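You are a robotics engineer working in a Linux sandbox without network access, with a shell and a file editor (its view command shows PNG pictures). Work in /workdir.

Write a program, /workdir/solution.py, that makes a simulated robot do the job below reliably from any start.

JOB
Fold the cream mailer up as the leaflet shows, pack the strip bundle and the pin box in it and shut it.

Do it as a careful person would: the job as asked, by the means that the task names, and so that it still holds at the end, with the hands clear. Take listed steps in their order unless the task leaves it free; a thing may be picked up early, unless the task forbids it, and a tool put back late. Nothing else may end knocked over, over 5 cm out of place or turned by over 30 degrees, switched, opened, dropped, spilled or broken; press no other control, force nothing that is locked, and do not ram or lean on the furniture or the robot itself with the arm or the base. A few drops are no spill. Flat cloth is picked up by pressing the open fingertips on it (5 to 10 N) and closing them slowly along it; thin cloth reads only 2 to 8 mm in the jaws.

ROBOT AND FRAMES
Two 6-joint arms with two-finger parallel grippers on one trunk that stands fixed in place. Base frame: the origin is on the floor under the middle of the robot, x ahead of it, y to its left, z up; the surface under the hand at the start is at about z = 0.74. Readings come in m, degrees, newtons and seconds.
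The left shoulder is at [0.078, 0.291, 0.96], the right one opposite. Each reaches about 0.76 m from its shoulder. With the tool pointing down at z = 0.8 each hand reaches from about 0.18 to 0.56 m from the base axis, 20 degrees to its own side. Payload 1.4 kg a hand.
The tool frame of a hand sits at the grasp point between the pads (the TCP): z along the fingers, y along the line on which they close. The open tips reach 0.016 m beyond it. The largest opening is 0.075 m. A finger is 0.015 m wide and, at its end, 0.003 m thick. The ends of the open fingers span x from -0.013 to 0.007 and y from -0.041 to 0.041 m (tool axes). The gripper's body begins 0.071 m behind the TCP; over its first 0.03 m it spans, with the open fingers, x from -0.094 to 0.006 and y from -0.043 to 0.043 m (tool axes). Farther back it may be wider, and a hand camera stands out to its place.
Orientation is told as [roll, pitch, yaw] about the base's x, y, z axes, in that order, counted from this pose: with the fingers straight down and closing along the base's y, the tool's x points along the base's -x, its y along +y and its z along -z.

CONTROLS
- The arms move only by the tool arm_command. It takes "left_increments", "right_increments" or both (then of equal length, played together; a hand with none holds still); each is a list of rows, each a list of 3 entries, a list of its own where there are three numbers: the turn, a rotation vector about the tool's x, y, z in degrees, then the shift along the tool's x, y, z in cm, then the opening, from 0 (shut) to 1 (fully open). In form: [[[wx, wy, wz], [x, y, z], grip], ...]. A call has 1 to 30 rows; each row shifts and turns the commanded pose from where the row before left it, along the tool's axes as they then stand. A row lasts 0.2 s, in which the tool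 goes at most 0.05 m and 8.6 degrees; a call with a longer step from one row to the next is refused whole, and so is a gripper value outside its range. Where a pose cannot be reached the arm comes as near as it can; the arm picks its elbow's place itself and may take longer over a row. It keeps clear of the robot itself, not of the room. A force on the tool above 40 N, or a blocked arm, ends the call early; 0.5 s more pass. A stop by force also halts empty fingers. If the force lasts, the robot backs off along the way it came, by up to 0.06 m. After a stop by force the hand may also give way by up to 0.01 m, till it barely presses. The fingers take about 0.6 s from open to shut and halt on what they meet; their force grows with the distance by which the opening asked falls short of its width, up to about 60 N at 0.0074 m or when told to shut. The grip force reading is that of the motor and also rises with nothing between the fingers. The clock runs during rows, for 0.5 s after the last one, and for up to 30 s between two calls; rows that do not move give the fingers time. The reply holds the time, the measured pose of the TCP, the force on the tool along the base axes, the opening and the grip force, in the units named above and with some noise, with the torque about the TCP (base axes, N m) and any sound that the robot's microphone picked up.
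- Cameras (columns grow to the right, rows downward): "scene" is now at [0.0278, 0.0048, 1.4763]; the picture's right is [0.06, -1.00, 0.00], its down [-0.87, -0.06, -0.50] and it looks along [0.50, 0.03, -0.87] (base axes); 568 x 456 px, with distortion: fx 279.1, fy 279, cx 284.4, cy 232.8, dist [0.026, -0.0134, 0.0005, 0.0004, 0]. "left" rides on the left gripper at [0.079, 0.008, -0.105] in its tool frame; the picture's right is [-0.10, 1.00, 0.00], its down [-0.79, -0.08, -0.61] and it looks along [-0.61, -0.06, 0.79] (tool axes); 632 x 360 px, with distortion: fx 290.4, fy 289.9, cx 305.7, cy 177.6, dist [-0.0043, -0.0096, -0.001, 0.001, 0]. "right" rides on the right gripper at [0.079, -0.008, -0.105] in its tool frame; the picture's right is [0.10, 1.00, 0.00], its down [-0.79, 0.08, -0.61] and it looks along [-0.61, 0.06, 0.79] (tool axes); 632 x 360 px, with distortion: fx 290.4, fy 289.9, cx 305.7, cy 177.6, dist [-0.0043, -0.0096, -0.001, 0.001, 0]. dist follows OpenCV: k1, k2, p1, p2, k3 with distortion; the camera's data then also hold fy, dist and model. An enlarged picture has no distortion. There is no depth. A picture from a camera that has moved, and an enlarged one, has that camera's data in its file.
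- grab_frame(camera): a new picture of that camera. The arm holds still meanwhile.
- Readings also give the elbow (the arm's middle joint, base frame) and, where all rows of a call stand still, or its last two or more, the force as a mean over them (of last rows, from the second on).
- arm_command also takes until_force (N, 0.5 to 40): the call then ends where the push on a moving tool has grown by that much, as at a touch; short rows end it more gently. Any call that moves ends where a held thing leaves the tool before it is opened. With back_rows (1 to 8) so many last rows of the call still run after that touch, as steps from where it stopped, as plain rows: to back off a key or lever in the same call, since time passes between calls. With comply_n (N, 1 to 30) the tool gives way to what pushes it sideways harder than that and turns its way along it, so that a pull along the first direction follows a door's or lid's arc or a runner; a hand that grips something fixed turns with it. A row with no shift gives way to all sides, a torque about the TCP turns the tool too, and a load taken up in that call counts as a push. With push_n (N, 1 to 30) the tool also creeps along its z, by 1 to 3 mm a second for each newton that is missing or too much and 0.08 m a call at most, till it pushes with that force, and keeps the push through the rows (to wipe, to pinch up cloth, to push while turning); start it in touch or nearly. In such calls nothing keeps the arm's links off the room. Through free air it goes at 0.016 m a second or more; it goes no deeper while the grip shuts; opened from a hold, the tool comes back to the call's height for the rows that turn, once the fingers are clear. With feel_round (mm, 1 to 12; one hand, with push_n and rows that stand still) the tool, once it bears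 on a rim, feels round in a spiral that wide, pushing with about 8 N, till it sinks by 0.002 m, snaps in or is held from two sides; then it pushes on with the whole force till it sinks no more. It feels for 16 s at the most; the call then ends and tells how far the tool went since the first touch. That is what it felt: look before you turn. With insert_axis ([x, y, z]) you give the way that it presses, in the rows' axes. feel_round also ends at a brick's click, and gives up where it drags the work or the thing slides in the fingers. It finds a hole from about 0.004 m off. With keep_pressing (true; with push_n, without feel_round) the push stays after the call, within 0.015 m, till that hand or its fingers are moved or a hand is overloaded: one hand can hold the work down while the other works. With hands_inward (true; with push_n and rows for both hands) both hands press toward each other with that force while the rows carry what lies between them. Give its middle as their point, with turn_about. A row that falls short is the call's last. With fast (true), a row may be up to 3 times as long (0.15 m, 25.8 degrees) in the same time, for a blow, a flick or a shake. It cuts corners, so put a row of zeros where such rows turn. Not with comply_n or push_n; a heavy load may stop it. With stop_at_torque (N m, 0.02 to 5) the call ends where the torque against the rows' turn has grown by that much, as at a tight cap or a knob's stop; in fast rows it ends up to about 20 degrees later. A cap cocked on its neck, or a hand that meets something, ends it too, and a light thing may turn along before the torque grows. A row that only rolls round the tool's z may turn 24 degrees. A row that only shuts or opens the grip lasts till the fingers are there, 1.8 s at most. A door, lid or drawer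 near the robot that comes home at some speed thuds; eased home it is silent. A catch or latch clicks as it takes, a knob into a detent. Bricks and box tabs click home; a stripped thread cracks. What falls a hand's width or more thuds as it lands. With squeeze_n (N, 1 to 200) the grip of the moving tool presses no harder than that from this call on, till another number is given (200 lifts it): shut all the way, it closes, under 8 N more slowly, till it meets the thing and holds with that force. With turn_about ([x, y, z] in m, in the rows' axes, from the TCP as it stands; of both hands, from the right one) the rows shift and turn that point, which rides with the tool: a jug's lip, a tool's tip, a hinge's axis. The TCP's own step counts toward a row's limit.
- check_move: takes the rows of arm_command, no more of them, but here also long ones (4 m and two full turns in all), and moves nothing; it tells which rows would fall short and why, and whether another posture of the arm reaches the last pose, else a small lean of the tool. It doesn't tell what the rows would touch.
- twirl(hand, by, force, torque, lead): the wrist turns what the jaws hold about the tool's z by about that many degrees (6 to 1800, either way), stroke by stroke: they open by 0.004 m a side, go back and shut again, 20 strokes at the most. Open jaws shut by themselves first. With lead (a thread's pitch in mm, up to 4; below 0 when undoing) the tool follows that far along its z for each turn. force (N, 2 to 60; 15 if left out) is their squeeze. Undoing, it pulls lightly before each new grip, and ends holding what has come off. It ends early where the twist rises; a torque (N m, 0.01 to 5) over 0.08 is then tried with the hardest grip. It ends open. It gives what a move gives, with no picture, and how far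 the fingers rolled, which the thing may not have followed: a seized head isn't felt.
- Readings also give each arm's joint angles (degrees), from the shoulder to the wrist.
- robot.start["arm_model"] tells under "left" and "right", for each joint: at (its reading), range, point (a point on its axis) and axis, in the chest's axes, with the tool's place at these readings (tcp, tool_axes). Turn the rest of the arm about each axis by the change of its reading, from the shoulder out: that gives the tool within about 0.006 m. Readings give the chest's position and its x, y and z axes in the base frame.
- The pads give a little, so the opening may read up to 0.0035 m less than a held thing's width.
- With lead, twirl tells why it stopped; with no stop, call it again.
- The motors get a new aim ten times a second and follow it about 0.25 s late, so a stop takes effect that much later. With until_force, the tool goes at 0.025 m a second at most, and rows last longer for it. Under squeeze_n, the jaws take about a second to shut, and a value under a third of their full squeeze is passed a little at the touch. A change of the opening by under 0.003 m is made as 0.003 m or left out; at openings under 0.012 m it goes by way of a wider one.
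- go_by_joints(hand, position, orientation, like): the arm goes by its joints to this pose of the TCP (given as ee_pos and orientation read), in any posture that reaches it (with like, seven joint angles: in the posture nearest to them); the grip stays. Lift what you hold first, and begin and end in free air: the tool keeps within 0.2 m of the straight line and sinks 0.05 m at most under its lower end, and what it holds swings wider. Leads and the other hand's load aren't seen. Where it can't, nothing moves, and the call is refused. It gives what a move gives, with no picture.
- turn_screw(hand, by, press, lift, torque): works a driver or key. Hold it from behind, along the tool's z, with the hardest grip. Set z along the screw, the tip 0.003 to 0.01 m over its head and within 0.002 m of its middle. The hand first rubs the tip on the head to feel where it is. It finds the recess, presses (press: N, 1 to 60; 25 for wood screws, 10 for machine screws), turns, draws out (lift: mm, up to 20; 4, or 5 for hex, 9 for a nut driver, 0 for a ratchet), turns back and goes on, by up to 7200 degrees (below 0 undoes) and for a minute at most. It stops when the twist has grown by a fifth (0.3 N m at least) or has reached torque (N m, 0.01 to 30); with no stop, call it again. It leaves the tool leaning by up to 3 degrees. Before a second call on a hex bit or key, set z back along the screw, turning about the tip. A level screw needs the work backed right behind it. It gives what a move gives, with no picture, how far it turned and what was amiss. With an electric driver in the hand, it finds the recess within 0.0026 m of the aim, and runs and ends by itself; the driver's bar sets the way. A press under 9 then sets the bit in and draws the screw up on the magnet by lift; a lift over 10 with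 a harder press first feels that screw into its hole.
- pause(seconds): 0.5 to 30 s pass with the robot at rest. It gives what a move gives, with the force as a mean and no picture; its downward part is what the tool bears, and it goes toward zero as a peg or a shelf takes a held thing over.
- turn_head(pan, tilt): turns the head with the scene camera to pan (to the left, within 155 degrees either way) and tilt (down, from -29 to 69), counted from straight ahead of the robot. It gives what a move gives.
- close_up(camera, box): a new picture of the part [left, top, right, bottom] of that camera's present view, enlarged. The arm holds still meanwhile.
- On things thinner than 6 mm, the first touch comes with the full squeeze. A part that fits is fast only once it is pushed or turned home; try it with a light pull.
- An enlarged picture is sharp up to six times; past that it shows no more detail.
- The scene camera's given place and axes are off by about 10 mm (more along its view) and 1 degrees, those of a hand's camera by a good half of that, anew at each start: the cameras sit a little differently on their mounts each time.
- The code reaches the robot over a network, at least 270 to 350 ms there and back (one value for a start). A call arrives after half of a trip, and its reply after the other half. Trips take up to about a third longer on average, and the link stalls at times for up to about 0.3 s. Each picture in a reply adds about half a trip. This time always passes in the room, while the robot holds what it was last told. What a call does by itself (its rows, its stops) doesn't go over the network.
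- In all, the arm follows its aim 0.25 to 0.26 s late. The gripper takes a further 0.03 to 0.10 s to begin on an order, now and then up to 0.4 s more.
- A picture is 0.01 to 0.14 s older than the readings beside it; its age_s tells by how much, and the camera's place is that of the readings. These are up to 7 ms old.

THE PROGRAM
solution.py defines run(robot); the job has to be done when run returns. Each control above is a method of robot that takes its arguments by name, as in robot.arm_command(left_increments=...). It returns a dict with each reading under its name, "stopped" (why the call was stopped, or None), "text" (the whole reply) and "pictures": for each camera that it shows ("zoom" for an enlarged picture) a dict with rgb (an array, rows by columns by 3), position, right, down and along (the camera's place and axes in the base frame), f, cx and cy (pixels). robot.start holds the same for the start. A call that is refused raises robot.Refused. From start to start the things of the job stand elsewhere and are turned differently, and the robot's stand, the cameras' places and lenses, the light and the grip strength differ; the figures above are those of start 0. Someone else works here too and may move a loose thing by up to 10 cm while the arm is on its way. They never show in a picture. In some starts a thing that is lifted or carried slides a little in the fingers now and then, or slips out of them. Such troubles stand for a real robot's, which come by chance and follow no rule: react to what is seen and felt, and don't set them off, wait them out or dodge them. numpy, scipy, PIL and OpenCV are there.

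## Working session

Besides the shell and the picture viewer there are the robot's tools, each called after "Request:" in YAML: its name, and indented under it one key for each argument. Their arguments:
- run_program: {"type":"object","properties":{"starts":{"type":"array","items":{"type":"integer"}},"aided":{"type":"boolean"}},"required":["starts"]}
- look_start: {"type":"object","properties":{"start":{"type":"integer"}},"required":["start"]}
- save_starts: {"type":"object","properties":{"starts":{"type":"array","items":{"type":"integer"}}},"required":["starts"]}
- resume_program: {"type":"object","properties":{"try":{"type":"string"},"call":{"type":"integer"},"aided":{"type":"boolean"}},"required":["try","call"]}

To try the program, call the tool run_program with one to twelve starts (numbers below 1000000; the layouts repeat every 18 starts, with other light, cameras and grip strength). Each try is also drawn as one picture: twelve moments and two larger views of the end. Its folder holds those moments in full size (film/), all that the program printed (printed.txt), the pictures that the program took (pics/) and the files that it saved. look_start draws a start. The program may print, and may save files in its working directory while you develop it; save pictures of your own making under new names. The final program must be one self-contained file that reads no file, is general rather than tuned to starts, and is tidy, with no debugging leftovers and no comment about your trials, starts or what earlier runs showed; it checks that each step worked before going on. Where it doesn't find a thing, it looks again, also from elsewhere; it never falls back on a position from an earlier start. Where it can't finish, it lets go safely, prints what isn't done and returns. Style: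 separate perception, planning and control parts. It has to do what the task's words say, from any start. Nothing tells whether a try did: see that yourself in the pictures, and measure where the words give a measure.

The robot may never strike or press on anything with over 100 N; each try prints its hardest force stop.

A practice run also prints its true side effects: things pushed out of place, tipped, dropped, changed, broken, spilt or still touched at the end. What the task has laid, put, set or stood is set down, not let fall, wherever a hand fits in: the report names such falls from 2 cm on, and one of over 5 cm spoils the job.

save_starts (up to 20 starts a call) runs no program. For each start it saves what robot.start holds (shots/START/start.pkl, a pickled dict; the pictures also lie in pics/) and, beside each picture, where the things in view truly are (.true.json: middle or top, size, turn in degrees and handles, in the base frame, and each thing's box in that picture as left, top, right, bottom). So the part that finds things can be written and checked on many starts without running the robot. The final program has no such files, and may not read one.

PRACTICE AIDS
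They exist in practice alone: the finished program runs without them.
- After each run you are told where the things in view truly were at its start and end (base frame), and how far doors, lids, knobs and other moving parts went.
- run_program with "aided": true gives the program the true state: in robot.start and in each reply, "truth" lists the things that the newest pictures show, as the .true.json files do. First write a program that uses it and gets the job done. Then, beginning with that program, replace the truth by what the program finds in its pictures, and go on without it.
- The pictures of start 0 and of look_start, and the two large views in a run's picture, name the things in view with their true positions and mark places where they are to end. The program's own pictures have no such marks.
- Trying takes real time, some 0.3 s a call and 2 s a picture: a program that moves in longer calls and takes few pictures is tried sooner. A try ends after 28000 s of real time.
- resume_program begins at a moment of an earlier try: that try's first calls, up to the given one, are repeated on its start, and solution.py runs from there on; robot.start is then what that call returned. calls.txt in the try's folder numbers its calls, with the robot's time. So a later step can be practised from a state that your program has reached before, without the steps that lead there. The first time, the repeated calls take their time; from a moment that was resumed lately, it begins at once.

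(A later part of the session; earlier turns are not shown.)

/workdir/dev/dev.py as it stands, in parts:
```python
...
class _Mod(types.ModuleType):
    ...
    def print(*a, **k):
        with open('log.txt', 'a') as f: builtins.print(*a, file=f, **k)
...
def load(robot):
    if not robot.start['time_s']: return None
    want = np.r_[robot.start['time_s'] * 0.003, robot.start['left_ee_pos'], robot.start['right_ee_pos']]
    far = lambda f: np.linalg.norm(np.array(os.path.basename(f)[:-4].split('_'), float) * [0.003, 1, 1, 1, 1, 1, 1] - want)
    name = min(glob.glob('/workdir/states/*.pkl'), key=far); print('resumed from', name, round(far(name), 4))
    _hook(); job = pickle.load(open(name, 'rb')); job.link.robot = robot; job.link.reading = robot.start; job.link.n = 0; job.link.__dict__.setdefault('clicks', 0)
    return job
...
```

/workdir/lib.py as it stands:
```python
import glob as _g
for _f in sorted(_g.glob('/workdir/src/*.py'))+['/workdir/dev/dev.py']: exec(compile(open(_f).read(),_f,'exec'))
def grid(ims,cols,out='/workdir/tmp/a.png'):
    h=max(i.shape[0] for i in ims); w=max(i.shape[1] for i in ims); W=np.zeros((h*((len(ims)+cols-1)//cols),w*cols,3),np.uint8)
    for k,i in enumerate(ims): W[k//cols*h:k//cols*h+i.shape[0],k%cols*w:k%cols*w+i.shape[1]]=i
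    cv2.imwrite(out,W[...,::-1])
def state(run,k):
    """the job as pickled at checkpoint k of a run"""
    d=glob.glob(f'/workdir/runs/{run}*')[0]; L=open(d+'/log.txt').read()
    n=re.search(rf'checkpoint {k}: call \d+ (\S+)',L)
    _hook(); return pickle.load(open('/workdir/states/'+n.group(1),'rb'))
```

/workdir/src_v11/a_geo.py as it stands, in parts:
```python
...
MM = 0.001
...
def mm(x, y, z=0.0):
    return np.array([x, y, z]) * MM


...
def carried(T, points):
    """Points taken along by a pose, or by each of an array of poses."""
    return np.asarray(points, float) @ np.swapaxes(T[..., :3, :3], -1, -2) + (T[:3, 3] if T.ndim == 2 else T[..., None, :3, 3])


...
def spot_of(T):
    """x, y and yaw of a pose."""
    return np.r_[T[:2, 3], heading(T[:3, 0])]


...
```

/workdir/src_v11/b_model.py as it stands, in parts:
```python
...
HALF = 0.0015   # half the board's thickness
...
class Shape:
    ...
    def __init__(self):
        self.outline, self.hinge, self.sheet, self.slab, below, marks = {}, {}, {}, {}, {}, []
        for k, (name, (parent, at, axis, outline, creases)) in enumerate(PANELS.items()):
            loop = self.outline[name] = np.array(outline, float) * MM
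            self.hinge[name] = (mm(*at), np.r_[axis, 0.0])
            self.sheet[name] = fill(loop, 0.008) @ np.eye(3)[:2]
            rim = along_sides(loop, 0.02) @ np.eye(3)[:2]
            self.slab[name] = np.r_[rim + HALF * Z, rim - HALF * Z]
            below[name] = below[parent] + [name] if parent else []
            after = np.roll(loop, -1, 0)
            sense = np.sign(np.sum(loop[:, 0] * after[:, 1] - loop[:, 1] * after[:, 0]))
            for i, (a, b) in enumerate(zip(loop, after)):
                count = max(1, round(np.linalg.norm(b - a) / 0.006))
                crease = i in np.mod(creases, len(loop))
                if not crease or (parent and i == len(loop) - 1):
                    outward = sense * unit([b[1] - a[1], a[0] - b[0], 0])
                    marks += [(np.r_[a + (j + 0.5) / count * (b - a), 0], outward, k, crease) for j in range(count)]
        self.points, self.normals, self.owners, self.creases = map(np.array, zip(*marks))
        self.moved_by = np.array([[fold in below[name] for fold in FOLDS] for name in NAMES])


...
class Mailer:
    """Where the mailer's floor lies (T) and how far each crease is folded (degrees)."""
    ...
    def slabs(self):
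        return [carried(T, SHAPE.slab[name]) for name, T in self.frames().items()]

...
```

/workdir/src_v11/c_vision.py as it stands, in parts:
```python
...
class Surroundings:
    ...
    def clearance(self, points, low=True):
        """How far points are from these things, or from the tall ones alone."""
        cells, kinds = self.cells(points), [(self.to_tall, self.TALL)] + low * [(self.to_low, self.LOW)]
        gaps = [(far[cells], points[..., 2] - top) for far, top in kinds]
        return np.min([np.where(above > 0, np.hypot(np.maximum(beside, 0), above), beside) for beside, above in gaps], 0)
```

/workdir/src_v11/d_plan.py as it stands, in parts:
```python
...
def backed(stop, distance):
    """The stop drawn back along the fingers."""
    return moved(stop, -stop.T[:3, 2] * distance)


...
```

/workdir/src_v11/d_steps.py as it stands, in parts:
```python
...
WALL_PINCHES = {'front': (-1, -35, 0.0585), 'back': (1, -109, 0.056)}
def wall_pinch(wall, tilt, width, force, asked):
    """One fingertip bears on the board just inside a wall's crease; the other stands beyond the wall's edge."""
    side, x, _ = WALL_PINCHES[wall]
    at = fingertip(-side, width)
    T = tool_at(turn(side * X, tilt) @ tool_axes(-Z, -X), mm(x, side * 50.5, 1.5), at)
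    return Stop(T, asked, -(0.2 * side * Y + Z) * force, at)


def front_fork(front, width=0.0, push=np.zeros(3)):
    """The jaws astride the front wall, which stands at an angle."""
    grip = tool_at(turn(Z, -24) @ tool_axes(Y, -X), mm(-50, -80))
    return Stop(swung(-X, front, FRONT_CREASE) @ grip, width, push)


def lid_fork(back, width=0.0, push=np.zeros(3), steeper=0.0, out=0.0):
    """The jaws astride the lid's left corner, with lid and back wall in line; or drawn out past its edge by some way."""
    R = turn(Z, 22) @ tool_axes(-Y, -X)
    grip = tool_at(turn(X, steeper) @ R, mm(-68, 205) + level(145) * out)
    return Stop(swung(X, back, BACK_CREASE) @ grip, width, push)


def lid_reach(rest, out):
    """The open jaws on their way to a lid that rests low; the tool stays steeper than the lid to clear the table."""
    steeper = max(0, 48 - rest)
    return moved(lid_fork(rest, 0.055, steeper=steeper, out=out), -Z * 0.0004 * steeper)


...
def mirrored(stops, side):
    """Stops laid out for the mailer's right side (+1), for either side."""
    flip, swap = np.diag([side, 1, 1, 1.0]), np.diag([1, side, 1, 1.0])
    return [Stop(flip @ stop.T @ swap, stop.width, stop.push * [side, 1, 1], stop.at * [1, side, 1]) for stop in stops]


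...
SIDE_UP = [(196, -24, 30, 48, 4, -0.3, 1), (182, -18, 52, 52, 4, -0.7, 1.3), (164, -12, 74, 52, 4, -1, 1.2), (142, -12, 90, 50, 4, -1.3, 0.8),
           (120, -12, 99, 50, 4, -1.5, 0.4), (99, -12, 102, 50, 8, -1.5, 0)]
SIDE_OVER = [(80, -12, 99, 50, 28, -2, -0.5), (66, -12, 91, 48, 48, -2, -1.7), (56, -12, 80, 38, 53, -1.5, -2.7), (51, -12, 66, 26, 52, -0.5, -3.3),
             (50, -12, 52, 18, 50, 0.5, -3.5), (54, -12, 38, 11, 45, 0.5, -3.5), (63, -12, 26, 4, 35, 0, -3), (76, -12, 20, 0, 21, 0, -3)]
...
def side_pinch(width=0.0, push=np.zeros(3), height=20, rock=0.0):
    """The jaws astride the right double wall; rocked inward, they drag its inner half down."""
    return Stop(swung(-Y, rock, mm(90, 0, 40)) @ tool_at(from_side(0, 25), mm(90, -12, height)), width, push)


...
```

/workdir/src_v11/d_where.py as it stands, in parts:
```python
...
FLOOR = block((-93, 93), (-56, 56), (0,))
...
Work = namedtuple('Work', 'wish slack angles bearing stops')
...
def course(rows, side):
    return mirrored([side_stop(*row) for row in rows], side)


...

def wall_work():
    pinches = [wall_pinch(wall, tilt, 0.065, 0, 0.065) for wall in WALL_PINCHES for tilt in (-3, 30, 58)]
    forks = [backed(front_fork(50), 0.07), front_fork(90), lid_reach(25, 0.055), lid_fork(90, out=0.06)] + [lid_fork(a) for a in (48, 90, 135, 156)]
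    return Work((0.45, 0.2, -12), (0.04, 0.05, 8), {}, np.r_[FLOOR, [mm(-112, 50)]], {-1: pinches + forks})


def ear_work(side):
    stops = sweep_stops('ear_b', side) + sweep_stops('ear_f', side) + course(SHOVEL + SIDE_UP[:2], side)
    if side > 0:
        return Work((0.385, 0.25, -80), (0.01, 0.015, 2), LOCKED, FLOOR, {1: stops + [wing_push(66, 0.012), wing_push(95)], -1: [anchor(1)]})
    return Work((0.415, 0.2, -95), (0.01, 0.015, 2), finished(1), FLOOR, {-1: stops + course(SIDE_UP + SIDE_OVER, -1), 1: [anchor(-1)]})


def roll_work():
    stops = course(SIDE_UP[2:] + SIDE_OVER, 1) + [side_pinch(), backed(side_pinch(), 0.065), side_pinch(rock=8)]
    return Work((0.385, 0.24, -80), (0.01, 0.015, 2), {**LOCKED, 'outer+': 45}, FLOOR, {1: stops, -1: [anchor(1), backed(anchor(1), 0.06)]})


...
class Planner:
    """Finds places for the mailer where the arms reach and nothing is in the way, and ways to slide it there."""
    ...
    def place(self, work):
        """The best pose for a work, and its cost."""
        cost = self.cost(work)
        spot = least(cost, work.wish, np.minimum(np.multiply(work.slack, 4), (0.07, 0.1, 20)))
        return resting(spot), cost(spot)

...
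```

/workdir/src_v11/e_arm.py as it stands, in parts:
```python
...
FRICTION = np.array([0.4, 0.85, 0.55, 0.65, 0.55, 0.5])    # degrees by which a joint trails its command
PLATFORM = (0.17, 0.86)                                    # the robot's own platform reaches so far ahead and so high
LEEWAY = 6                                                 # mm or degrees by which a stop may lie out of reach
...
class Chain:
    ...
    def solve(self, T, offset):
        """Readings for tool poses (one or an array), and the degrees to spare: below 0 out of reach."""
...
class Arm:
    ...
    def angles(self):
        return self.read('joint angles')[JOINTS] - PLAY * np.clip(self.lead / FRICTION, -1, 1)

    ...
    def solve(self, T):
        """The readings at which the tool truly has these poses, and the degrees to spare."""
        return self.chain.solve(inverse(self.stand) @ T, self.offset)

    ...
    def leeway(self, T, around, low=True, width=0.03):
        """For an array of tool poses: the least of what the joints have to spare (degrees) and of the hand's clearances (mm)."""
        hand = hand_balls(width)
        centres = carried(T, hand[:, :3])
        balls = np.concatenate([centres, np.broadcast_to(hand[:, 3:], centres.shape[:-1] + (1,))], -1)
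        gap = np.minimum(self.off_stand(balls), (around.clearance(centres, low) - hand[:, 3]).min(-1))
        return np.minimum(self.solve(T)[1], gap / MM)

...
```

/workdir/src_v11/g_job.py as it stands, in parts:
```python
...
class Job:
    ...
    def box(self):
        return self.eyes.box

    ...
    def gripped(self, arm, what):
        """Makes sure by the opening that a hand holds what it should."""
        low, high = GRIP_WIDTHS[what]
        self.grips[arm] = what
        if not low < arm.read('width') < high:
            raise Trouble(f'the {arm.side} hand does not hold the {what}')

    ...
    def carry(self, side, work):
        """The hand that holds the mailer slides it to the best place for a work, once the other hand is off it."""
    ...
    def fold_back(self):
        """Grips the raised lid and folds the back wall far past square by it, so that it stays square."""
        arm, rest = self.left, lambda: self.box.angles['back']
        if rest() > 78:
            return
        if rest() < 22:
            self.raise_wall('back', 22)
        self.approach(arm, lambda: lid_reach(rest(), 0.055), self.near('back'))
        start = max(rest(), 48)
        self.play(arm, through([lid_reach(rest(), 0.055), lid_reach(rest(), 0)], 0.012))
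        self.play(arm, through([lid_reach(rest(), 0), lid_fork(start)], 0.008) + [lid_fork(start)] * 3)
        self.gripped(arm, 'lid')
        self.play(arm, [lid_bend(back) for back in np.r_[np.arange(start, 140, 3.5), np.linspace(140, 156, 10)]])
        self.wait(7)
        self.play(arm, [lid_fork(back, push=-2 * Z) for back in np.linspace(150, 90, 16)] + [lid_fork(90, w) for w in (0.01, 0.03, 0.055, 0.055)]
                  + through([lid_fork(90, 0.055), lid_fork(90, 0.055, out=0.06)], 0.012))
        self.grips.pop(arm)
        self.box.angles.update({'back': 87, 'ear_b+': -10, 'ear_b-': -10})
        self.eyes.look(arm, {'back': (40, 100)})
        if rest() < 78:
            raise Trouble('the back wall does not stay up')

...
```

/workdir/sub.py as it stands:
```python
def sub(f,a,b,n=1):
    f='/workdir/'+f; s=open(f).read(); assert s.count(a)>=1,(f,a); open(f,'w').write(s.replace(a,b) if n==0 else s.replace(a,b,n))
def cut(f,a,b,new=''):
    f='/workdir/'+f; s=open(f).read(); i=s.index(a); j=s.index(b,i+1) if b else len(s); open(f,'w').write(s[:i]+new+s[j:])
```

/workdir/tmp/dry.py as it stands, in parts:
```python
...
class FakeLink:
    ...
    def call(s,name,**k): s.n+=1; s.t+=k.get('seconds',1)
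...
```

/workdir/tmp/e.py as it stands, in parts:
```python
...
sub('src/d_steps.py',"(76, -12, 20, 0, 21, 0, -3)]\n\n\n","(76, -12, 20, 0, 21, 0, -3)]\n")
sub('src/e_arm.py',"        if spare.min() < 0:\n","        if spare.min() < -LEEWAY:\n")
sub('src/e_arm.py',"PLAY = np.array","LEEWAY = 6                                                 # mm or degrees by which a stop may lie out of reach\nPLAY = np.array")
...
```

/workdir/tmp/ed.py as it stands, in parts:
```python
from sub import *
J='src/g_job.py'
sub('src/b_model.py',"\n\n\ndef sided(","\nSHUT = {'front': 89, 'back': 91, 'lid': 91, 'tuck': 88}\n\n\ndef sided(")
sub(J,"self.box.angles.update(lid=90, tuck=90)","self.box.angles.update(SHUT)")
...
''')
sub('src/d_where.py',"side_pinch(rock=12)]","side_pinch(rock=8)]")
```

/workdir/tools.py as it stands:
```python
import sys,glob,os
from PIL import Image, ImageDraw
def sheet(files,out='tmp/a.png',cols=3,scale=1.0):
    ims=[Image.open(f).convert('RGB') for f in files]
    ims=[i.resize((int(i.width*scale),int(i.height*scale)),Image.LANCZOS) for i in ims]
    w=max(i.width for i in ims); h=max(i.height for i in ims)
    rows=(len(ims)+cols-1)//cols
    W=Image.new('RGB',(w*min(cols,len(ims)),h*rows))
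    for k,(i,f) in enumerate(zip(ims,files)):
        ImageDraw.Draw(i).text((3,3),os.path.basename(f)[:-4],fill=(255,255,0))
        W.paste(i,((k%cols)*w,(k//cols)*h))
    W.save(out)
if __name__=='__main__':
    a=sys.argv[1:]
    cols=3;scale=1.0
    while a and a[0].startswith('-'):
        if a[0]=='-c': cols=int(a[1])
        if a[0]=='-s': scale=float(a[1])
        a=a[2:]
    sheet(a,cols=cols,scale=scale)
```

View /workdir/tmp/a.png

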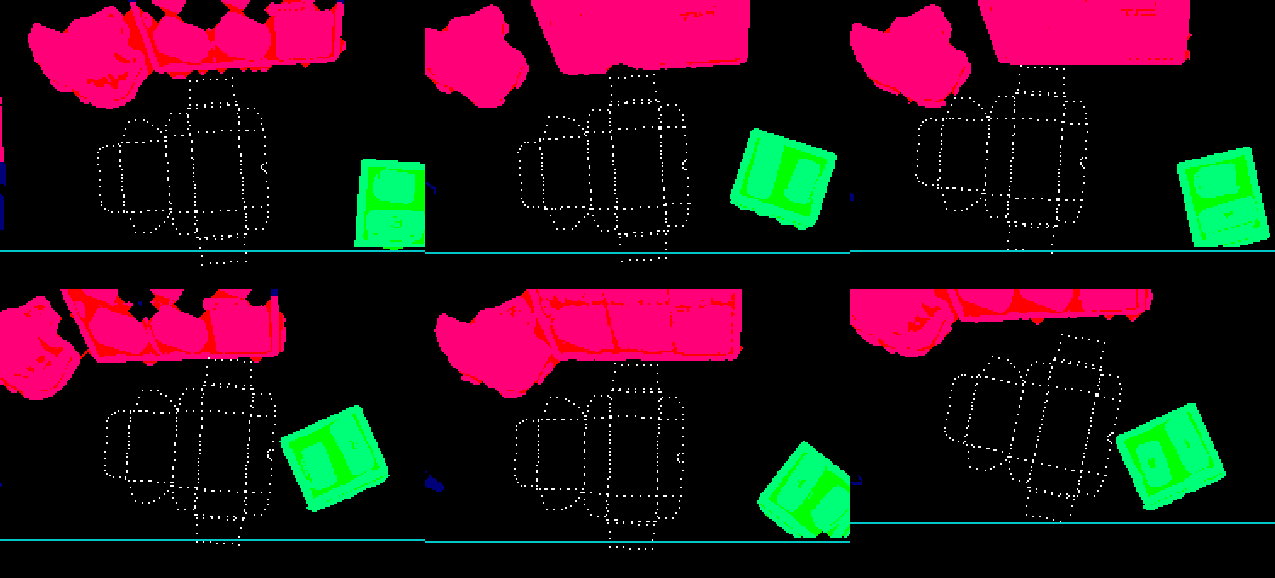

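```bash
cd /workdir; python3 - <<'E'
from sub import *
cut('src/d_where.py','def wall_work():','def ear_work(side):','''def wall_work():
    pinches = [wall_pinch(wall, tilt, 0.065, 0, 0.065) for wall in WALL_PINCHES for tilt in (-3, 30, 58)]
    return Work((0.45, 0.2, -12), (0.04, 0.05, 8), {}, np.r_[FLOOR, [mm(-112, 50)]], {-1: pinches + [lid_reach(25, 0.055), lid_fork(48)]})


def bend_work():
    forks = [lid_fork(back) for back in (48, 90, 135, 156)] + [lid_fork(90, out=0.06), backed(front_fork(50), 0.07), front_fork(90)]
    return Work((0.45, 0.2, -12), (0.04, 0.05, 8), {'front': 45, 'back': 48}, FLOOR, {-1: forks})


''')
sub('src/d_where.py',"backed(side_pinch(), 0.065), side_pinch(rock=8)]","backed(side_pinch(), 0.065), side_pinch(rock=16)]")
sub('src/d_where.py',"{-1: stops + course(SIDE_UP + SIDE_OVER, -1), 1:","{-1: stops + course(SIDE_UP + SIDE_OVER, -1) + mirrored([side_pinch(rock=16)], -1), 1:")
sub('src/e_arm.py',"PLATFORM = (0.17, 0.86) ","PLATFORM = (0.16, 0.86) ")
sub('src/g_job.py',"""        self.gripped(arm, 'lid')
""","""        self.gripped(arm, 'lid')
        self.box.angles['back'] = start
        self.carry(-1, bend_work())
""")
E
cat > tmp/marg.py <<'E'
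from lib import *
import sys,lib
Planner.place=lib._place
R=pickle.load(open('tmp/real.pkl','rb'))
for name in sys.argv[2:]:
  print(name)
  for k in eval(sys.argv[1]):
    h,S,T,its=R[k]; P=Planner(h,S); w=eval(name); G,c=P.place(w)
    cloud=carried(G,np.vstack(Mailer(np.eye(4),w.angles).slabs())); out=''
    for side,stops in w.stops.items():
        a=h[side]; Ts=G@np.array([s.T for s in stops]); r=a.solve(Ts)[1]; l=a.leeway(Ts,S)
        out+=f' | {side}/{len(r)}: '+' '.join(f'{i}{"r" if r[i]-l[i]<.1 else "c"}{l[i]:.0f}' for i in range(len(r)) if l[i]<7)
    print(' ',k,spot_of(G).round(3).tolist()[:2],round(spot_of(G)[2]),'cost',round(c),'clear %.0f'%(S.clearance(cloud).min()/MM),'edge %.0f'%((carried(G,w.bearing)[:,0].min()-S.front)/MM),out)
E
python3 tmp/marg.py 'sorted(R)' 'wall_work()' 'bend_work()' 'ear_work(1)' 'roll_work()' 'ear_work(-1)' 'lid_work()'
```

```text
wall_work()
  0 [0.39, 0.188] -12 cost 2 clear -4 edge 100  | -1/8: 
  3 [0.45, 0.2] -12 cost 0 clear 40 edge 111  | -1/8: 
  4 [0.388, 0.203] -13 cost 2 clear 8 edge 101  | -1/8: 
  5 [0.45, 0.2] -12 cost 0 clear 23 edge 147  | -1/8: 
  7 [0.45, 0.2] -12 cost 0 clear 70 edge 103  | -1/8: 
  9 [0.45, 0.2] -12 cost 0 clear 28 edge 103  | -1/8: 
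  10 [0.4, 0.201] -12 cost 2 clear 8 edge 109  | -1/8: 
  11 [0.45, 0.2] -12 cost 0 clear 92 edge 63  | -1/8: 
  12 [0.45, 0.2] -12 cost 0 clear 6 edge 151  | -1/8: 
  15 [0.384, 0.204] -12 cost 3 clear 8 edge 97  | -1/8: 
  16 [0.388, 0.199] -13 cost 2 clear 8 edge 97  | -1/8: 
  17 [0.452, 0.213] -12 cost 0 clear 12 edge 121  | -1/8: 
bend_work()
  0 [0.397, 0.231] -2 cost 84 clear -9 edge 114  | -1/7: 3r5 4c4 5c4
  3 [0.45, 0.2] -12 cost 0 clear 40 edge 111  | -1/7: 
  4 [0.38, 0.334] 5 cost 18 clear 8 edge 98  | -1/7: 4c6 5c6
  5 [0.45, 0.2] -12 cost 0 clear 23 edge 147  | -1/7: 
  7 [0.45, 0.2] -12 cost 0 clear 70 edge 103  | -1/7: 
  9 [0.45, 0.2] -12 cost 0 clear 52 edge 103  | -1/7: 
  10 [0.4, 0.24] -4 cost 3 clear 8 edge 115  | -1/7: 
  11 [0.45, 0.2] -12 cost 0 clear 92 edge 63  | -1/7: 
  12 [0.452, 0.195] -12 cost 0 clear 8 edge 153  | -1/7: 
  15 [0.386, 0.281] 0 cost 8 clear 8 edge 109  | -1/7: 
  16 [0.381, 0.332] 4 cost 14 clear 4 edge 96  | -1/7: 
  17 [0.45, 0.2] -12 cost 0 clear 18 edge 119  | -1/7: 
ear_work(1)
  0 [0.38, 0.25] -81 cost 0 clear 118 edge 121  | 1/20:  | -1/1: 
  3 [0.385, 0.25] -80 cost 0 clear 122 edge 78  | 1/20:  | -1/1: 
  4 [0.373, 0.303] -83 cost 17 clear 89 edge 123  | 1/20:  | -1/1: 
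  5 [0.331, 0.33] -81 cost 94 clear 60 edge 62  | 1/20: 8c6 15c4 | -1/1: 0r3
  7 [0.385, 0.25] -80 cost 0 clear 106 edge 70  | 1/20:  | -1/1: 
  9 [0.385, 0.25] -80 cost 0 clear 190 edge 70  | 1/20:  | -1/1: 
  10 [0.381, 0.259] -81 cost 1 clear 92 edge 123  | 1/20:  | -1/1: 
  11 [0.385, 0.25] -80 cost 0 clear 94 edge 30  | 1/20:  | -1/1: 
  12 [0.378, 0.319] -83 cost 25 clear 84 edge 115  | 1/20: 15c7 | -1/1: 
  15 [0.369, 0.25] -82 cost 4 clear 113 edge 117  | 1/20:  | -1/1: 
  16 [0.364, 0.335] -84 cost 41 clear 64 edge 111  | 1/20:  | -1/1: 
  17 [0.328, 0.346] -80 cost 140 clear 51 edge 28  | 1/20: 15c1 18r2 | -1/1: 0r3
roll_work()
  0 [0.373, 0.192] -79 cost 12 clear 145 edge 112  | 1/15:  | -1/2: 
  3 [0.38, 0.215] -79 cost 3 clear 138 edge 72  | 1/15:  | -1/2: 
  4 [0.372, 0.19] -79 cost 13 clear 45 edge 116  | 1/15:  | -1/2: 
  5 [0.372, 0.206] -80 cost 7 clear 14 edge 101  | 1/15:  | -1/2: 
  7 [0.379, 0.212] -80 cost 4 clear 120 edge 63  | 1/15:  | -1/2: 
  9 [0.376, 0.203] -79 cost 7 clear 191 edge 60  | 1/15:  | -1/2: 
  10 [0.378, 0.205] -79 cost 6 clear 90 edge 118  | 1/15:  | -1/2: 
  11 [0.378, 0.211] -79 cost 4 clear 110 edge 21  | 1/15:  | -1/2: 
  12 [0.379, 0.209] -79 cost 5 clear 49 edge 111  | 1/15:  | -1/2: 
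  15 [0.377, 0.201] -79 cost 7 clear 124 edge 121  | 1/15:  | -1/2: 
  16 [0.375, 0.201] -79 cost 8 clear 19 edge 115  | 1/15:  | -1/2: 
  17 [0.349, 0.218] -75 cost 23 clear 9 edge 43  | 1/15: 14r7 | -1/2: 
ear_work(-1)
  0 [0.382, 0.165] -93 cost 18 clear 100 edge 134  | -1/33:  | 1/1: 
  3 [0.415, 0.2] -95 cost 0 clear 148 edge 115  | -1/33:  | 1/1: 
  4 [0.415, 0.2] -95 cost 0 clear 115 edge 167  | -1/33:  | 1/1: 
  5 [0.415, 0.2] -95 cost 0 clear 52 edge 151  | -1/33:  | 1/1: 
  7 [0.415, 0.2] -95 cost 0 clear 151 edge 107  | -1/33:  | 1/1: 
  9 [0.415, 0.2] -95 cost 0 clear 152 edge 107  | -1/33:  | 1/1: 
  10 [0.413, 0.199] -95 cost 0 clear 96 edge 162  | -1/33:  | 1/1: 
  11 [0.415, 0.2] -95 cost 0 clear 140 edge 67  | -1/33:  | 1/1: 
  12 [0.415, 0.2] -95 cost 0 clear 77 edge 155  | -1/33:  | 1/1: 
  15 [0.409, 0.179] -95 cost 2 clear 100 edge 162  | -1/33:  | 1/1: 
  16 [0.415, 0.2] -95 cost 0 clear 44 edge 163  | -1/33:  | 1/1: 
  17 [0.414, 0.204] -95 cost 0 clear 16 edge 122  | -1/33:  | 1/1: 
lid_work()
  0 [0.396, 0.178] -96 cost 14 clear 124 edge 143  | 1/12:  | -1/18: 9r6
  3 [0.399, 0.199] -95 cost 13 clear 163 edge 98  | 1/12:  | -1/18: 9r6
  4 [0.398, 0.181] -96 cost 12 clear 93 edge 149  | 1/12:  | -1/18: 9r7
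  5 [0.396, 0.179] -96 cost 14 clear 32 edge 131  | 1/12:  | -1/18: 9r6
  7 [0.402, 0.2] -95 cost 13 clear 152 edge 93  | 1/12:  | -1/18: 9r6
  9 [0.405, 0.186] -98 cost 5 clear 175 edge 94  | 1/12:  | -1/18: 
  10 [0.394, 0.189] -94 cost 20 clear 141 edge 143  | 1/12:  | -1/18: 9r6
  11 [0.388, 0.203] -91 cost 44 clear 147 edge 47  | 1/12: 4r6 | -1/18: 9r5
  12 [0.42, 0.2] -100 cost 0 clear 72 edge 153  | 1/12:  | -1/18: 
  15 [0.393, 0.195] -94 cost 23 clear 148 edge 147  | 1/12:  | -1/18: 9r6
  16 [0.397, 0.181] -96 cost 13 clear 24 edge 143  | 1/12:  | -1/18: 9r7
  17 [0.406, 0.199] -98 cost 4 clear 9 edge 110  | 1/12:  | -1/18: 
```

```bash
cd /workdir; python3 - <<'E'
import json,glob
for k in (0,4,10,16,17,5):
    f=glob.glob(f'shots/{k}/pics/*scene.true.json')[0]; t=json.load(open(f))
    t=t if isinstance(t,list) else t.get('things',t)
    print(k,[(x['name'],x.get('centre'),x.get('size'),x.get('yaw')) for x in t if 'mailer' not in x['name'] and 'bundle' not in x['name'] and 'pin' not in x['name']])
E
python3 tools.py -c 2 -s 1.2 shots/0/pics/*scene.png shots/16/pics/*scene.png
```

```text
0 []
4 []
10 [('black order tray', [0.309, -0.161, 0.745], [0.17, 0.2, 0.011], 102.0)]
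16 []
17 []
5 []
```

View /workdir/tmp/a.png

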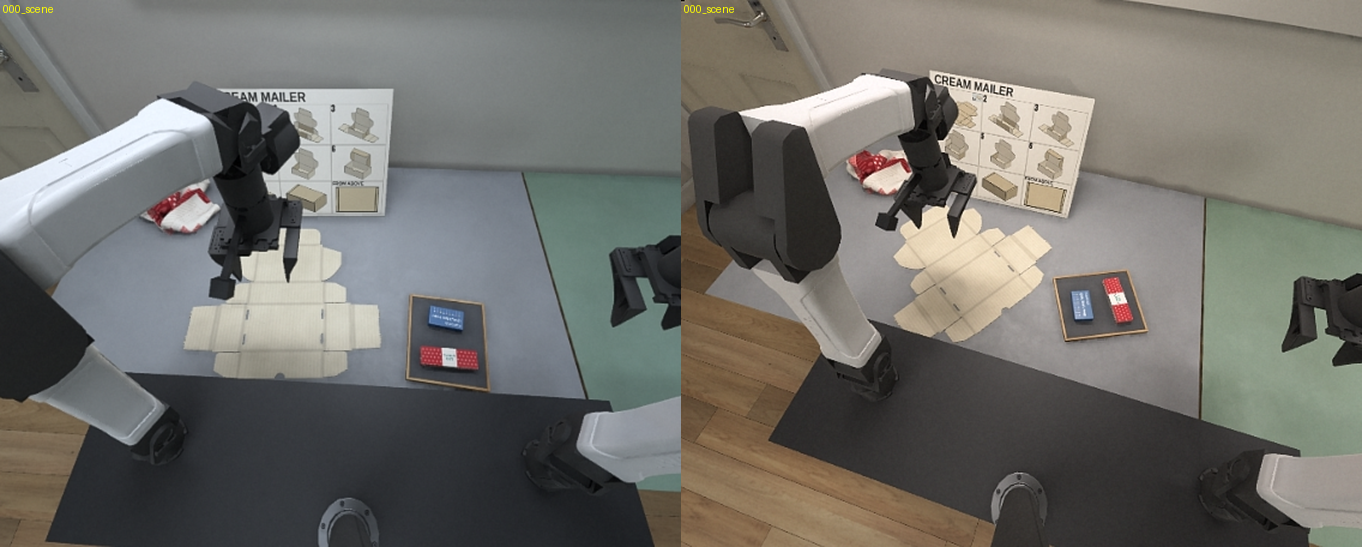

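```bash
cd /workdir; python3 - <<'E'
from sub import *
sub('src/b_model.py',"self.slab[name] = np.r_[rim + HALF * Z, rim - HALF * Z]","self.slab[name] = np.hstack([rim + HALF * Z, rim - HALF * Z]).reshape(-1, 3)")
E
python3 tmp/marg.py '[0,4,10,12,15,16,17]' 'wall_work()' 'bend_work()'; (python3 tmp/dry.py 'range(0,18,2)' '[0,1]' > tmp/d0.txt &  python3 tmp/dry.py 'range(1,18,2)' '[0,1]' > tmp/d1.txt; wait); cat tmp/d0.txt tmp/d1.txt | cut -c1-190
```

```text
wall_work()
  0 [0.388, 0.18] -14 cost 3 clear 12 edge 97  | -1/8: 
  4 [0.387, 0.219] -10 cost 3 clear 12 edge 102  | -1/8: 
  10 [0.396, 0.2] -12 cost 2 clear 12 edge 106  | -1/8: 
  12 [0.448, 0.194] -12 cost 0 clear 12 edge 149  | -1/8: 
  15 [0.384, 0.213] -12 cost 3 clear 12 edge 97  | -1/8: 
  16 [0.384, 0.197] -11 cost 3 clear 12 edge 94  | -1/8: 
  17 [0.452, 0.213] -12 cost 0 clear 12 edge 121  | -1/8: 
bend_work()
  0 [0.389, 0.207] -2 cost 179 clear 4 edge 106  | -1/7: 3r-2 4c-2 5c-3
  4 [0.376, 0.353] 7 cost 19 clear 11 edge 93  | -1/7: 
  10 [0.399, 0.242] -4 cost 3 clear 12 edge 115  | -1/7: 
  12 [0.436, 0.222] -5 cost 1 clear 12 edge 142  | -1/7: 
  15 [0.386, 0.284] 0 cost 8 clear 12 edge 109  | -1/7: 
  16 [0.375, 0.345] 5 cost 17 clear 12 edge 89  | -1/7: 
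  17 [0.45, 0.2] -12 cost 0 clear 18 edge 119  | -1/7: 
0 0 ok calls 155 t 660 | gap -20 fold_flap/play/[0.5  0.43 0.88 0.04]52 | spare -2 fold_back
0 1 ok calls 153 t 652 | gap -21 approach/go/[0.5  0.45 0.91 0.04]52 | spare 6 shut_lid
2 0 ok calls 160 t 688 | gap -3 fold_flap/play/[0.53 0.41 0.82 0.02]30 | spare 6 lay_blank
2 1 ok calls 156 t 669 | gap -15 approach/go/stand | spare 6 fold_back
4 0 ok calls 153 t 665 | gap -11 fold_flap/play/[0.54 0.49 0.9  0.04]52 | spare 6 roll_side/shovel
4 1 ok calls 162 t 697 | gap -22 approach/go/stand | spare -6 fold_back
6 0 ok calls 160 t 692 | gap -10 lay_blank/stand | spare 7 shut_lid
6 1 ok calls 160 t 687 | gap -8 lay_blank/stand | spare 7 shut_lid
8 0 ok calls 150 t 641 | gap -8 fold_back/play/[ 0.32 -0.01  0.78  0.02]42 | spare 9 fold_back
8 1 ok calls 156 t 670 | gap -8 fold_back/play/[ 0.3  -0.01  0.78  0.02]42 | spare 7 fold_back
10 0 ok calls 144 t 606 | gap -41 approach/go/[0.53 0.49 0.91 0.04]52 | spare 7 shut_lid
10 1 FAIL 8 no free way for the left arm fold_ears:254 fold_flap:237 approach:51 go:38 route:96 [  0.42   0.2  -94.67] | gap 9 shovel/play/[ 0.36 -0.04  0.79  0.02]42 | spare 7 fold_back
12 0 ok calls 154 t 646 | gap 5 shovel/play/[0.35 0.03 0.79 0.02]42 | spare 6 roll_side/shovel
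12 1 ok calls 154 t 637 | gap 4 fold_back/play/[0.33 0.02 0.79 0.02]38 | spare 0 roll_side/shovel
14 0 ok calls 154 t 646 | gap -5 raise_wall/play/[0.46 0.07 0.77 0.02]30 | spare 1 roll_side/shovel
14 1 ok calls 154 t 645 | gap -6 raise_wall/play/[0.46 0.07 0.77 0.02]30 | spare 3 roll_side/shovel
16 0 ok calls 144 t 606 | gap 1 steady/carry/stand | spare 1 roll_side/shovel
16 1 ok calls 163 t 681 | gap -2 shovel/play/[0.33 0.02 0.78 0.02]42 | spare -2 roll_side/shovel
1 0 ok calls 153 t 656 | gap 9 lay_blank/go/[0.57 0.35 0.96 0.04]52 | spare 7 shut_lid
1 1 ok calls 159 t 683 | gap 8 lay_blank/play/[0.57 0.35 0.95 0.04]52 | spare 7 shut_lid
3 0 ok calls 144 t 607 | gap 19 shut_lid/play/stand | spare 7 shut_lid
3 1 ok calls 144 t 606 | gap 19 shut_lid/play/stand | spare 7 fold_tuck
5 0 ok calls 145 t 607 | gap -1 fold_back/play/[0.34 0.02 0.79 0.02]38 | spare -5 roll_side/shovel
5 1 ok calls 149 t 620 | gap -3 approach/go/stand | spare -5 roll_side/shovel
7 0 ok calls 150 t 637 | gap 9 lay_blank/stand | spare 7 shut_lid
7 1 ok calls 159 t 677 | gap 4 lay_blank/stand | spare 7 shut_lid
9 0 ok calls 144 t 610 | gap 7 approach/go/[0.37 0.63 0.92 0.04]52 | spare 8 shut_lid
9 1 ok calls 144 t 607 | gap 7 approach/go/[0.37 0.62 0.92 0.04]52 | spare 7 fold_tuck
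11 0 ok calls 148 t 618 | gap 13 stand_back/go/[ 0.44 -0.06  0.8   0.02]49 | spare 6 shut_lid
11 1 ok calls 148 t 617 | gap 15 stand_back/go/[ 0.43 -0.07  0.8   0.02]49 | spare 9 shut_lid
13 0 ok calls 144 t 601 | gap -3 fold_flap/play/[0.53 0.41 0.82 0.02]30 | spare 7 shut_lid
13 1 ok calls 144 t 601 | gap -3 fold_flap/play/[0.54 0.41 0.82 0.02]30 | spare 8 fold_tuck
15 0 ok calls 163 t 714 | gap -32 approach/go/[0.53 0.47 0.91 0.04]52 | spare 7 shut_lid
15 1 ok calls 159 t 692 | gap -32 approach/go/[0.53 0.47 0.91 0.04]52 | spare 5 shut_lid
17 0 ok calls 149 t 624 | gap -14 steady/press/[0.39 0.08 0.77 0.01]17 | spare -5 roll_side/shovel
17 1 ok calls 151 t 633 | gap -11 raise_wall/play/[0.42 0.09 0.77 0.01]15 | spare -4 roll_side/shovel
```

```bash
cd /workdir; awk '/^--- 6/{p=1} /TROUBLE/{c++} p&&c<1' runs/077_start17/log.txt | cut -c1-260 | grep -v '^== ' | tail -22; echo; awk '/^--- 7/{p=1} /TROUBLE/{c++} p&&c<1' runs/077_start5/log.txt | cut -c1-260 | grep -v '^== ' | tail -22
```

```text
120 l take     miss [-1.7  3.5 -2.1] [0.7 0.5 0.1] F [-1.5  0.2  2.6] w 0.0022 g 51.1 front=54 back=84 lid=4 ear_b-=-7 | [0.461, 0.214, 0.741] -11.0 t0
121 l take_fro miss [-2.1 -0.2 -2.3] [-0.4  0.1 -0.8] F [ 1.2 -3.   1.1] w 0.0022 g 51.3 front=90 back=84 lid=4 ear_b-=-7 | [0.461, 0.214, 0.742] -11.0 t1
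     place [0.325, 0.346, -79.324] 140 strain 63
123  look - 363/395 moved 6 err [-0.4  2.4  2.7]  | 
127  look r 342/368 75/88 moved 8 err [-0.2 -0.7  2.2] ear_b+=-4(-7) back=81(81) | 
128 r fold_fla miss [ 3.8 -0.2  4.2] [ 0.3 -0.4 -0.3] F [-3.4 -7.7  3.1] w 0.0 g 37.7 front=90 back=74 lid=4 ear_b+=154 outer-=1 | [0.34, 0.349, 0.741] -80.0 t0
130 r fold_fla miss [-1.1 -2.3 -5.6] [-0.2  0.2  0.3] F [ 4.6  6.9 -3.9] w 0.0 g 37.9 front=90 back=71 ear_b+=90 ear_b-=-7 outer-=1 | [0.34, 0.349, 0.741] -80.0 t0
132  look r 344/364 157/184 moved 6 err [-0.1  0.2  4.1] ear_b+=90(90) back=71(71) | 
135  look r 293/310 227/261 moved 3 err [ 0.1 -0.5  5.4] ear_f+=-0(0) front=89(90) | 
136 r fold_fla miss [-3.1  0.5  1. ] [-0.3  0.3  0.3] F [-3.2 -5.3  2.2] w 0.0 g 37.7 front=89 back=71 ear_f+=163 ear_b+=90 ear_b-=-7 outer-=1 | [0.34, 0.35, 0.741] -80.0 t0
138 r fold_fla miss [-1.7 -2.2 -2.8] [-0.2 -0.1 -0. ] F [ 4.4  5.9 -4.4] w 0.0 g 37.7 front=90 back=71 ear_f+=96 ear_b+=90 ear_b-=-7 outer-=1 | [0.34, 0.35, 0.741] -80.0 t0
140  look r 381/400 220/302 moved 2 err [ 0.2 -1.5  3.5] ear_f+=97(96) front=90(90) | 
--- 7 roll the right wall  t=333
143 r stand_ba miss [-1.2 -2.  -7.6] [-0.5  0.5  0.1] F [ 4.3  4.  -4.5] w 0.0 g 37.3 front=90 back=85 ear_b+=90 wing+=2 ear_b-=-7 outer-=1 | [0.34, 0.35, 0.741] -80.0 t0
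146  look r 389/420 249/307 moved 5 err [-0.  -2.3  1.9]  | 
147 l shovel   miss [ 2.5  3.9 -1.4] [0.5 1.4 4.1] F [ 0.2 -3.5  1.6] w 0.0022 g 51.2 front=90 back=84 ear_f+=96 ear_b-=-7 outer-=3 top-=4 inner-=2 | [0.347, 0.355, 0.76] -75.0 t8
148 r shovel   miss [ 0.6 -0.6  0.1] [-0.1 -0.1 -0.1] F [-3.7 -4.1  4.2] w 0.004 g 0.0 front=90 back=84 ear_f+=96 ear_b-=-7 outer-=3 top-=4 inner-=2 | [0.347, 0.355, 0.76] -75.0 t8
     place [0.377, 0.224, -79.844] 2 strain 0
152 r roll_sid miss [ 0.2  3.2 38.6] [ 1.4 -1.1  0.5] F [-6.8 -8.6 12.9] w 0.0223 g 4.4 front=88 back=82 ear_f+=98 ear_b+=92 outer+=91 top+=74 inner+=26 wing+=2 ear_b-=-7 outer-=1 top-=1 | [0.403, 0.229, 0.743] -78.0 t1
   # 153 stopped in row 5 (right hand): the held thing left the tool; the commanded pose is now the measured one
154 r <lambda> miss [-0.9 16.7 37.2] [ 4.1 -1.6  1.8] F [-2.7 -0.2 18.6] w 0.0 g 39.3 front=88 back=88 lid=4 ear_f+=98 ear_b+=117 outer+=91 top+=66 inner+=46 wing+=1 top-=1 | [0.405, 0.229, 0.743] -78.0 t1
roll the right wall: the right hand does not hold the side wall

--- 7 roll the right wall  t=306
126 r stand_ba miss [-3.2 -2.3 -7.6] [-0.5  0.9  0.2] F [ 5.1  5.  -3.5] w 0.0 g 39.9 front=89 back=85 ear_f+=98 ear_b+=90 wing+=2 ear_b-=-6 | [0.344, 0.344, 0.741] -79.0 t0
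129  look r 384/423 235/306 moved 3 err [-0.6 -3.8  2.5]  | 
130 l shovel   miss [5.6 2.  2.6] [0.4 0.5 3.1] F [-0.1 -1.6  1.7] w 0.0021 g 51.8 front=90 back=84 lid=3 ear_f+=98 ear_b-=-6 outer-=3 top-=4 | [0.349, 0.349, 0.758] -77.0 t7
131 r shovel   miss [ 0.6 -1.3  0.5] [ 0.   0.  -0.2] F [-2.8 -3.2  2.1] w 0.004 g 0.0 front=90 back=84 ear_f+=98 ear_b-=-6 outer-=3 top-=4 | [0.348, 0.349, 0.758] -77.0 t7
     place [0.383, 0.228, -79.686] 1 strain 0
135 r roll_sid miss [ 0.1  0.8 -0.5] [ 0.1 -0.1  0. ] F [ -6.2 -10.6   3.6] w 0.0215 g 1.9 front=89 back=84 ear_f+=91 ear_b+=90 outer+=89 top+=87 inner+=78 wing+=2 ear_b-=-6 outer-=1 top-=1 | [0.39, 0.23, 0.742] -78.0 t0
136 r <lambda> miss [-1.2 -0.7 -2.9] [-0.5 -0.   0.9] F [ 0.5  1.5 11.1] w 0.0086 g 52.2 front=89 back=84 ear_f+=90 ear_b+=90 outer+=90 top+=69 inner+=111 wing+=1 ear_b-=-6 top-=1 | [0.39, 0.231, 0.742] -78.0 t0
roll the right wall: the right arm does not reach
```

```bash
cd /workdir; ls runs/077_start17/pics | tr '\n' ' ' | cut -c1-1500; grep -n '^15[0-6]' runs/077_start17/calls.txt | cut -c1-200; cat dev/x2.py
```

```text
000_left.json 000_left.png 000_right.json 000_right.png 000_scene.json 000_scene.png 005_scene.json 005_scene.png 006_zoom.json 006_zoom.png 010_left.json 010_left.png 011_left.json 011_left.png 013_left.json 013_left.png 016_left.json 016_left.png 019_left.json 019_left.png 021_left.json 021_left.png 024_left.json 024_left.png 026_zoom.json 026_zoom.png 030_zoom.json 030_zoom.png 031_left.json 031_left.png 037_zoom.json 037_zoom.png 038_left.json 038_left.png 041_zoom.json 041_zoom.png 042_left.json 042_left.png 046_zoom.json 046_zoom.png 047_left.json 047_left.png 054_right.json 054_right.png 055_right.json 055_right.png 058_right.json 058_right.png 060_right.json 060_right.png 063_right.json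 063_right.png 066_right.json 066_right.png 069_right.json 069_right.png 072_zoom.json 072_zoom.png 076_zoom.json 076_zoom.png 077_left.json 077_left.png 086_zoom.json 086_zoom.png 087_left.json 087_left.png 096_zoom.json 096_zoom.png 097_left.json 097_left.png 106_zoom.json 106_zoom.png 107_left.json 107_left.png 111_zoom.json 111_zoom.png 112_left.json 112_left.png 120_zoom.json 120_zoom.png 121_left.json 121_left.png 130_zoom.json 130_zoom.png 131_left.json 131_left.png 133_zoom.json 133_zoom.png 134_left.json 134_left.png 144_zoom.json 144_zoom.png 145_left.json 145_left.png 148_zoom.json 148_zoom.png 149_left.json 149_left.png 154_zoom.json 154_zoom.png 158_zoom.json 158_zoom.png 159_right.json 159_right.png 164_zoom.json 164_zoom.png 165_right.json 165_right.png 167_zoom.json 167_
150:150 356.8 s arm_command
151:151 358.3 s arm_command
152:152 365.2 s arm_command
153:153 367.6 s arm_command
154:154 369.6 s arm_command
155:155 370.0 s close_up
156:156 374.1 s arm_command
_seat = Job.seat_side
def _seat2(self, side):
    s = '+-'[side < 0]
    print(ang(self.link)); chunk(self, 3, 'front', 'back', *[n + s for n in ROLLED]); _seat(self, side)
Job.seat_side = _seat2
def run(robot):
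    steps(robot, 7, retry=False)
```

```bash
cd /workdir; cat > pic.py <<'E'
"""pic.py run call.. : the pictures taken at or next after these calls -> tmp/a.png"""
import sys,glob,re
from tools import sheet
def pics(run):
    d=glob.glob(f'/workdir/runs/{run}*')[0]
    calls=[int(l.split()[0]) for l in open(d+'/calls.txt') if re.search('close_up|grab_frame',l)]
    files=[f for f in sorted(glob.glob(d+'/pics/*.png'),key=lambda f:int(f.split('/')[-1].split('_')[0])) if '/000_' not in f]
    return list(zip(calls[-len(files):],files))
if __name__=='__main__':
    a=sys.argv[1:]; s=1.0
    if a[0]=='-s': s=float(a[1]); a=a[2:]
    out=[]
    for x in a:
        if not x.isdigit(): P=pics(x); continue
        c,f=next(p for p in P if p[0]>=int(x)); print(c,f); out.append(f)
    sheet(out,cols=min(len(out),2 if len(out) in(2,4) else 3),scale=s)
E
python3 pic.py 077_start17 145 155
```

```text
145 /workdir/runs/077_start17/pics/180_zoom.png
155 /workdir/runs/077_start17/pics/191_zoom.png
```

View /workdir/tmp/a.png

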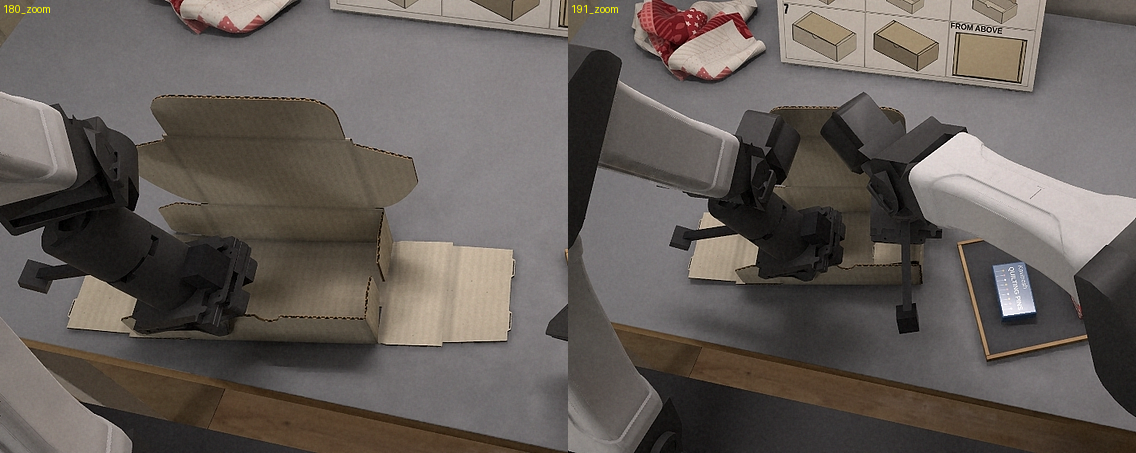

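```bash
cd /workdir; cat > tmp/m18.py <<'E'
from lib import *
R=pickle.load(open('tmp/real.pkl','rb')); ims=[]
for k,(h,S,T,its) in sorted(R.items()):
    far=S.to_tall<0
    tall=far&ndimage.maximum_filter(ndimage.minimum_filter(far,58,mode='nearest'),84)
    im=np.dstack([tall*255,(far&~tall)*200,S.marks*120]).astype(np.uint8)
    ims.append(im[40:,60:][::-1,::-1])
grid(ims,4)
E
python3 tmp/m18.py
```

```text
(no output)
```

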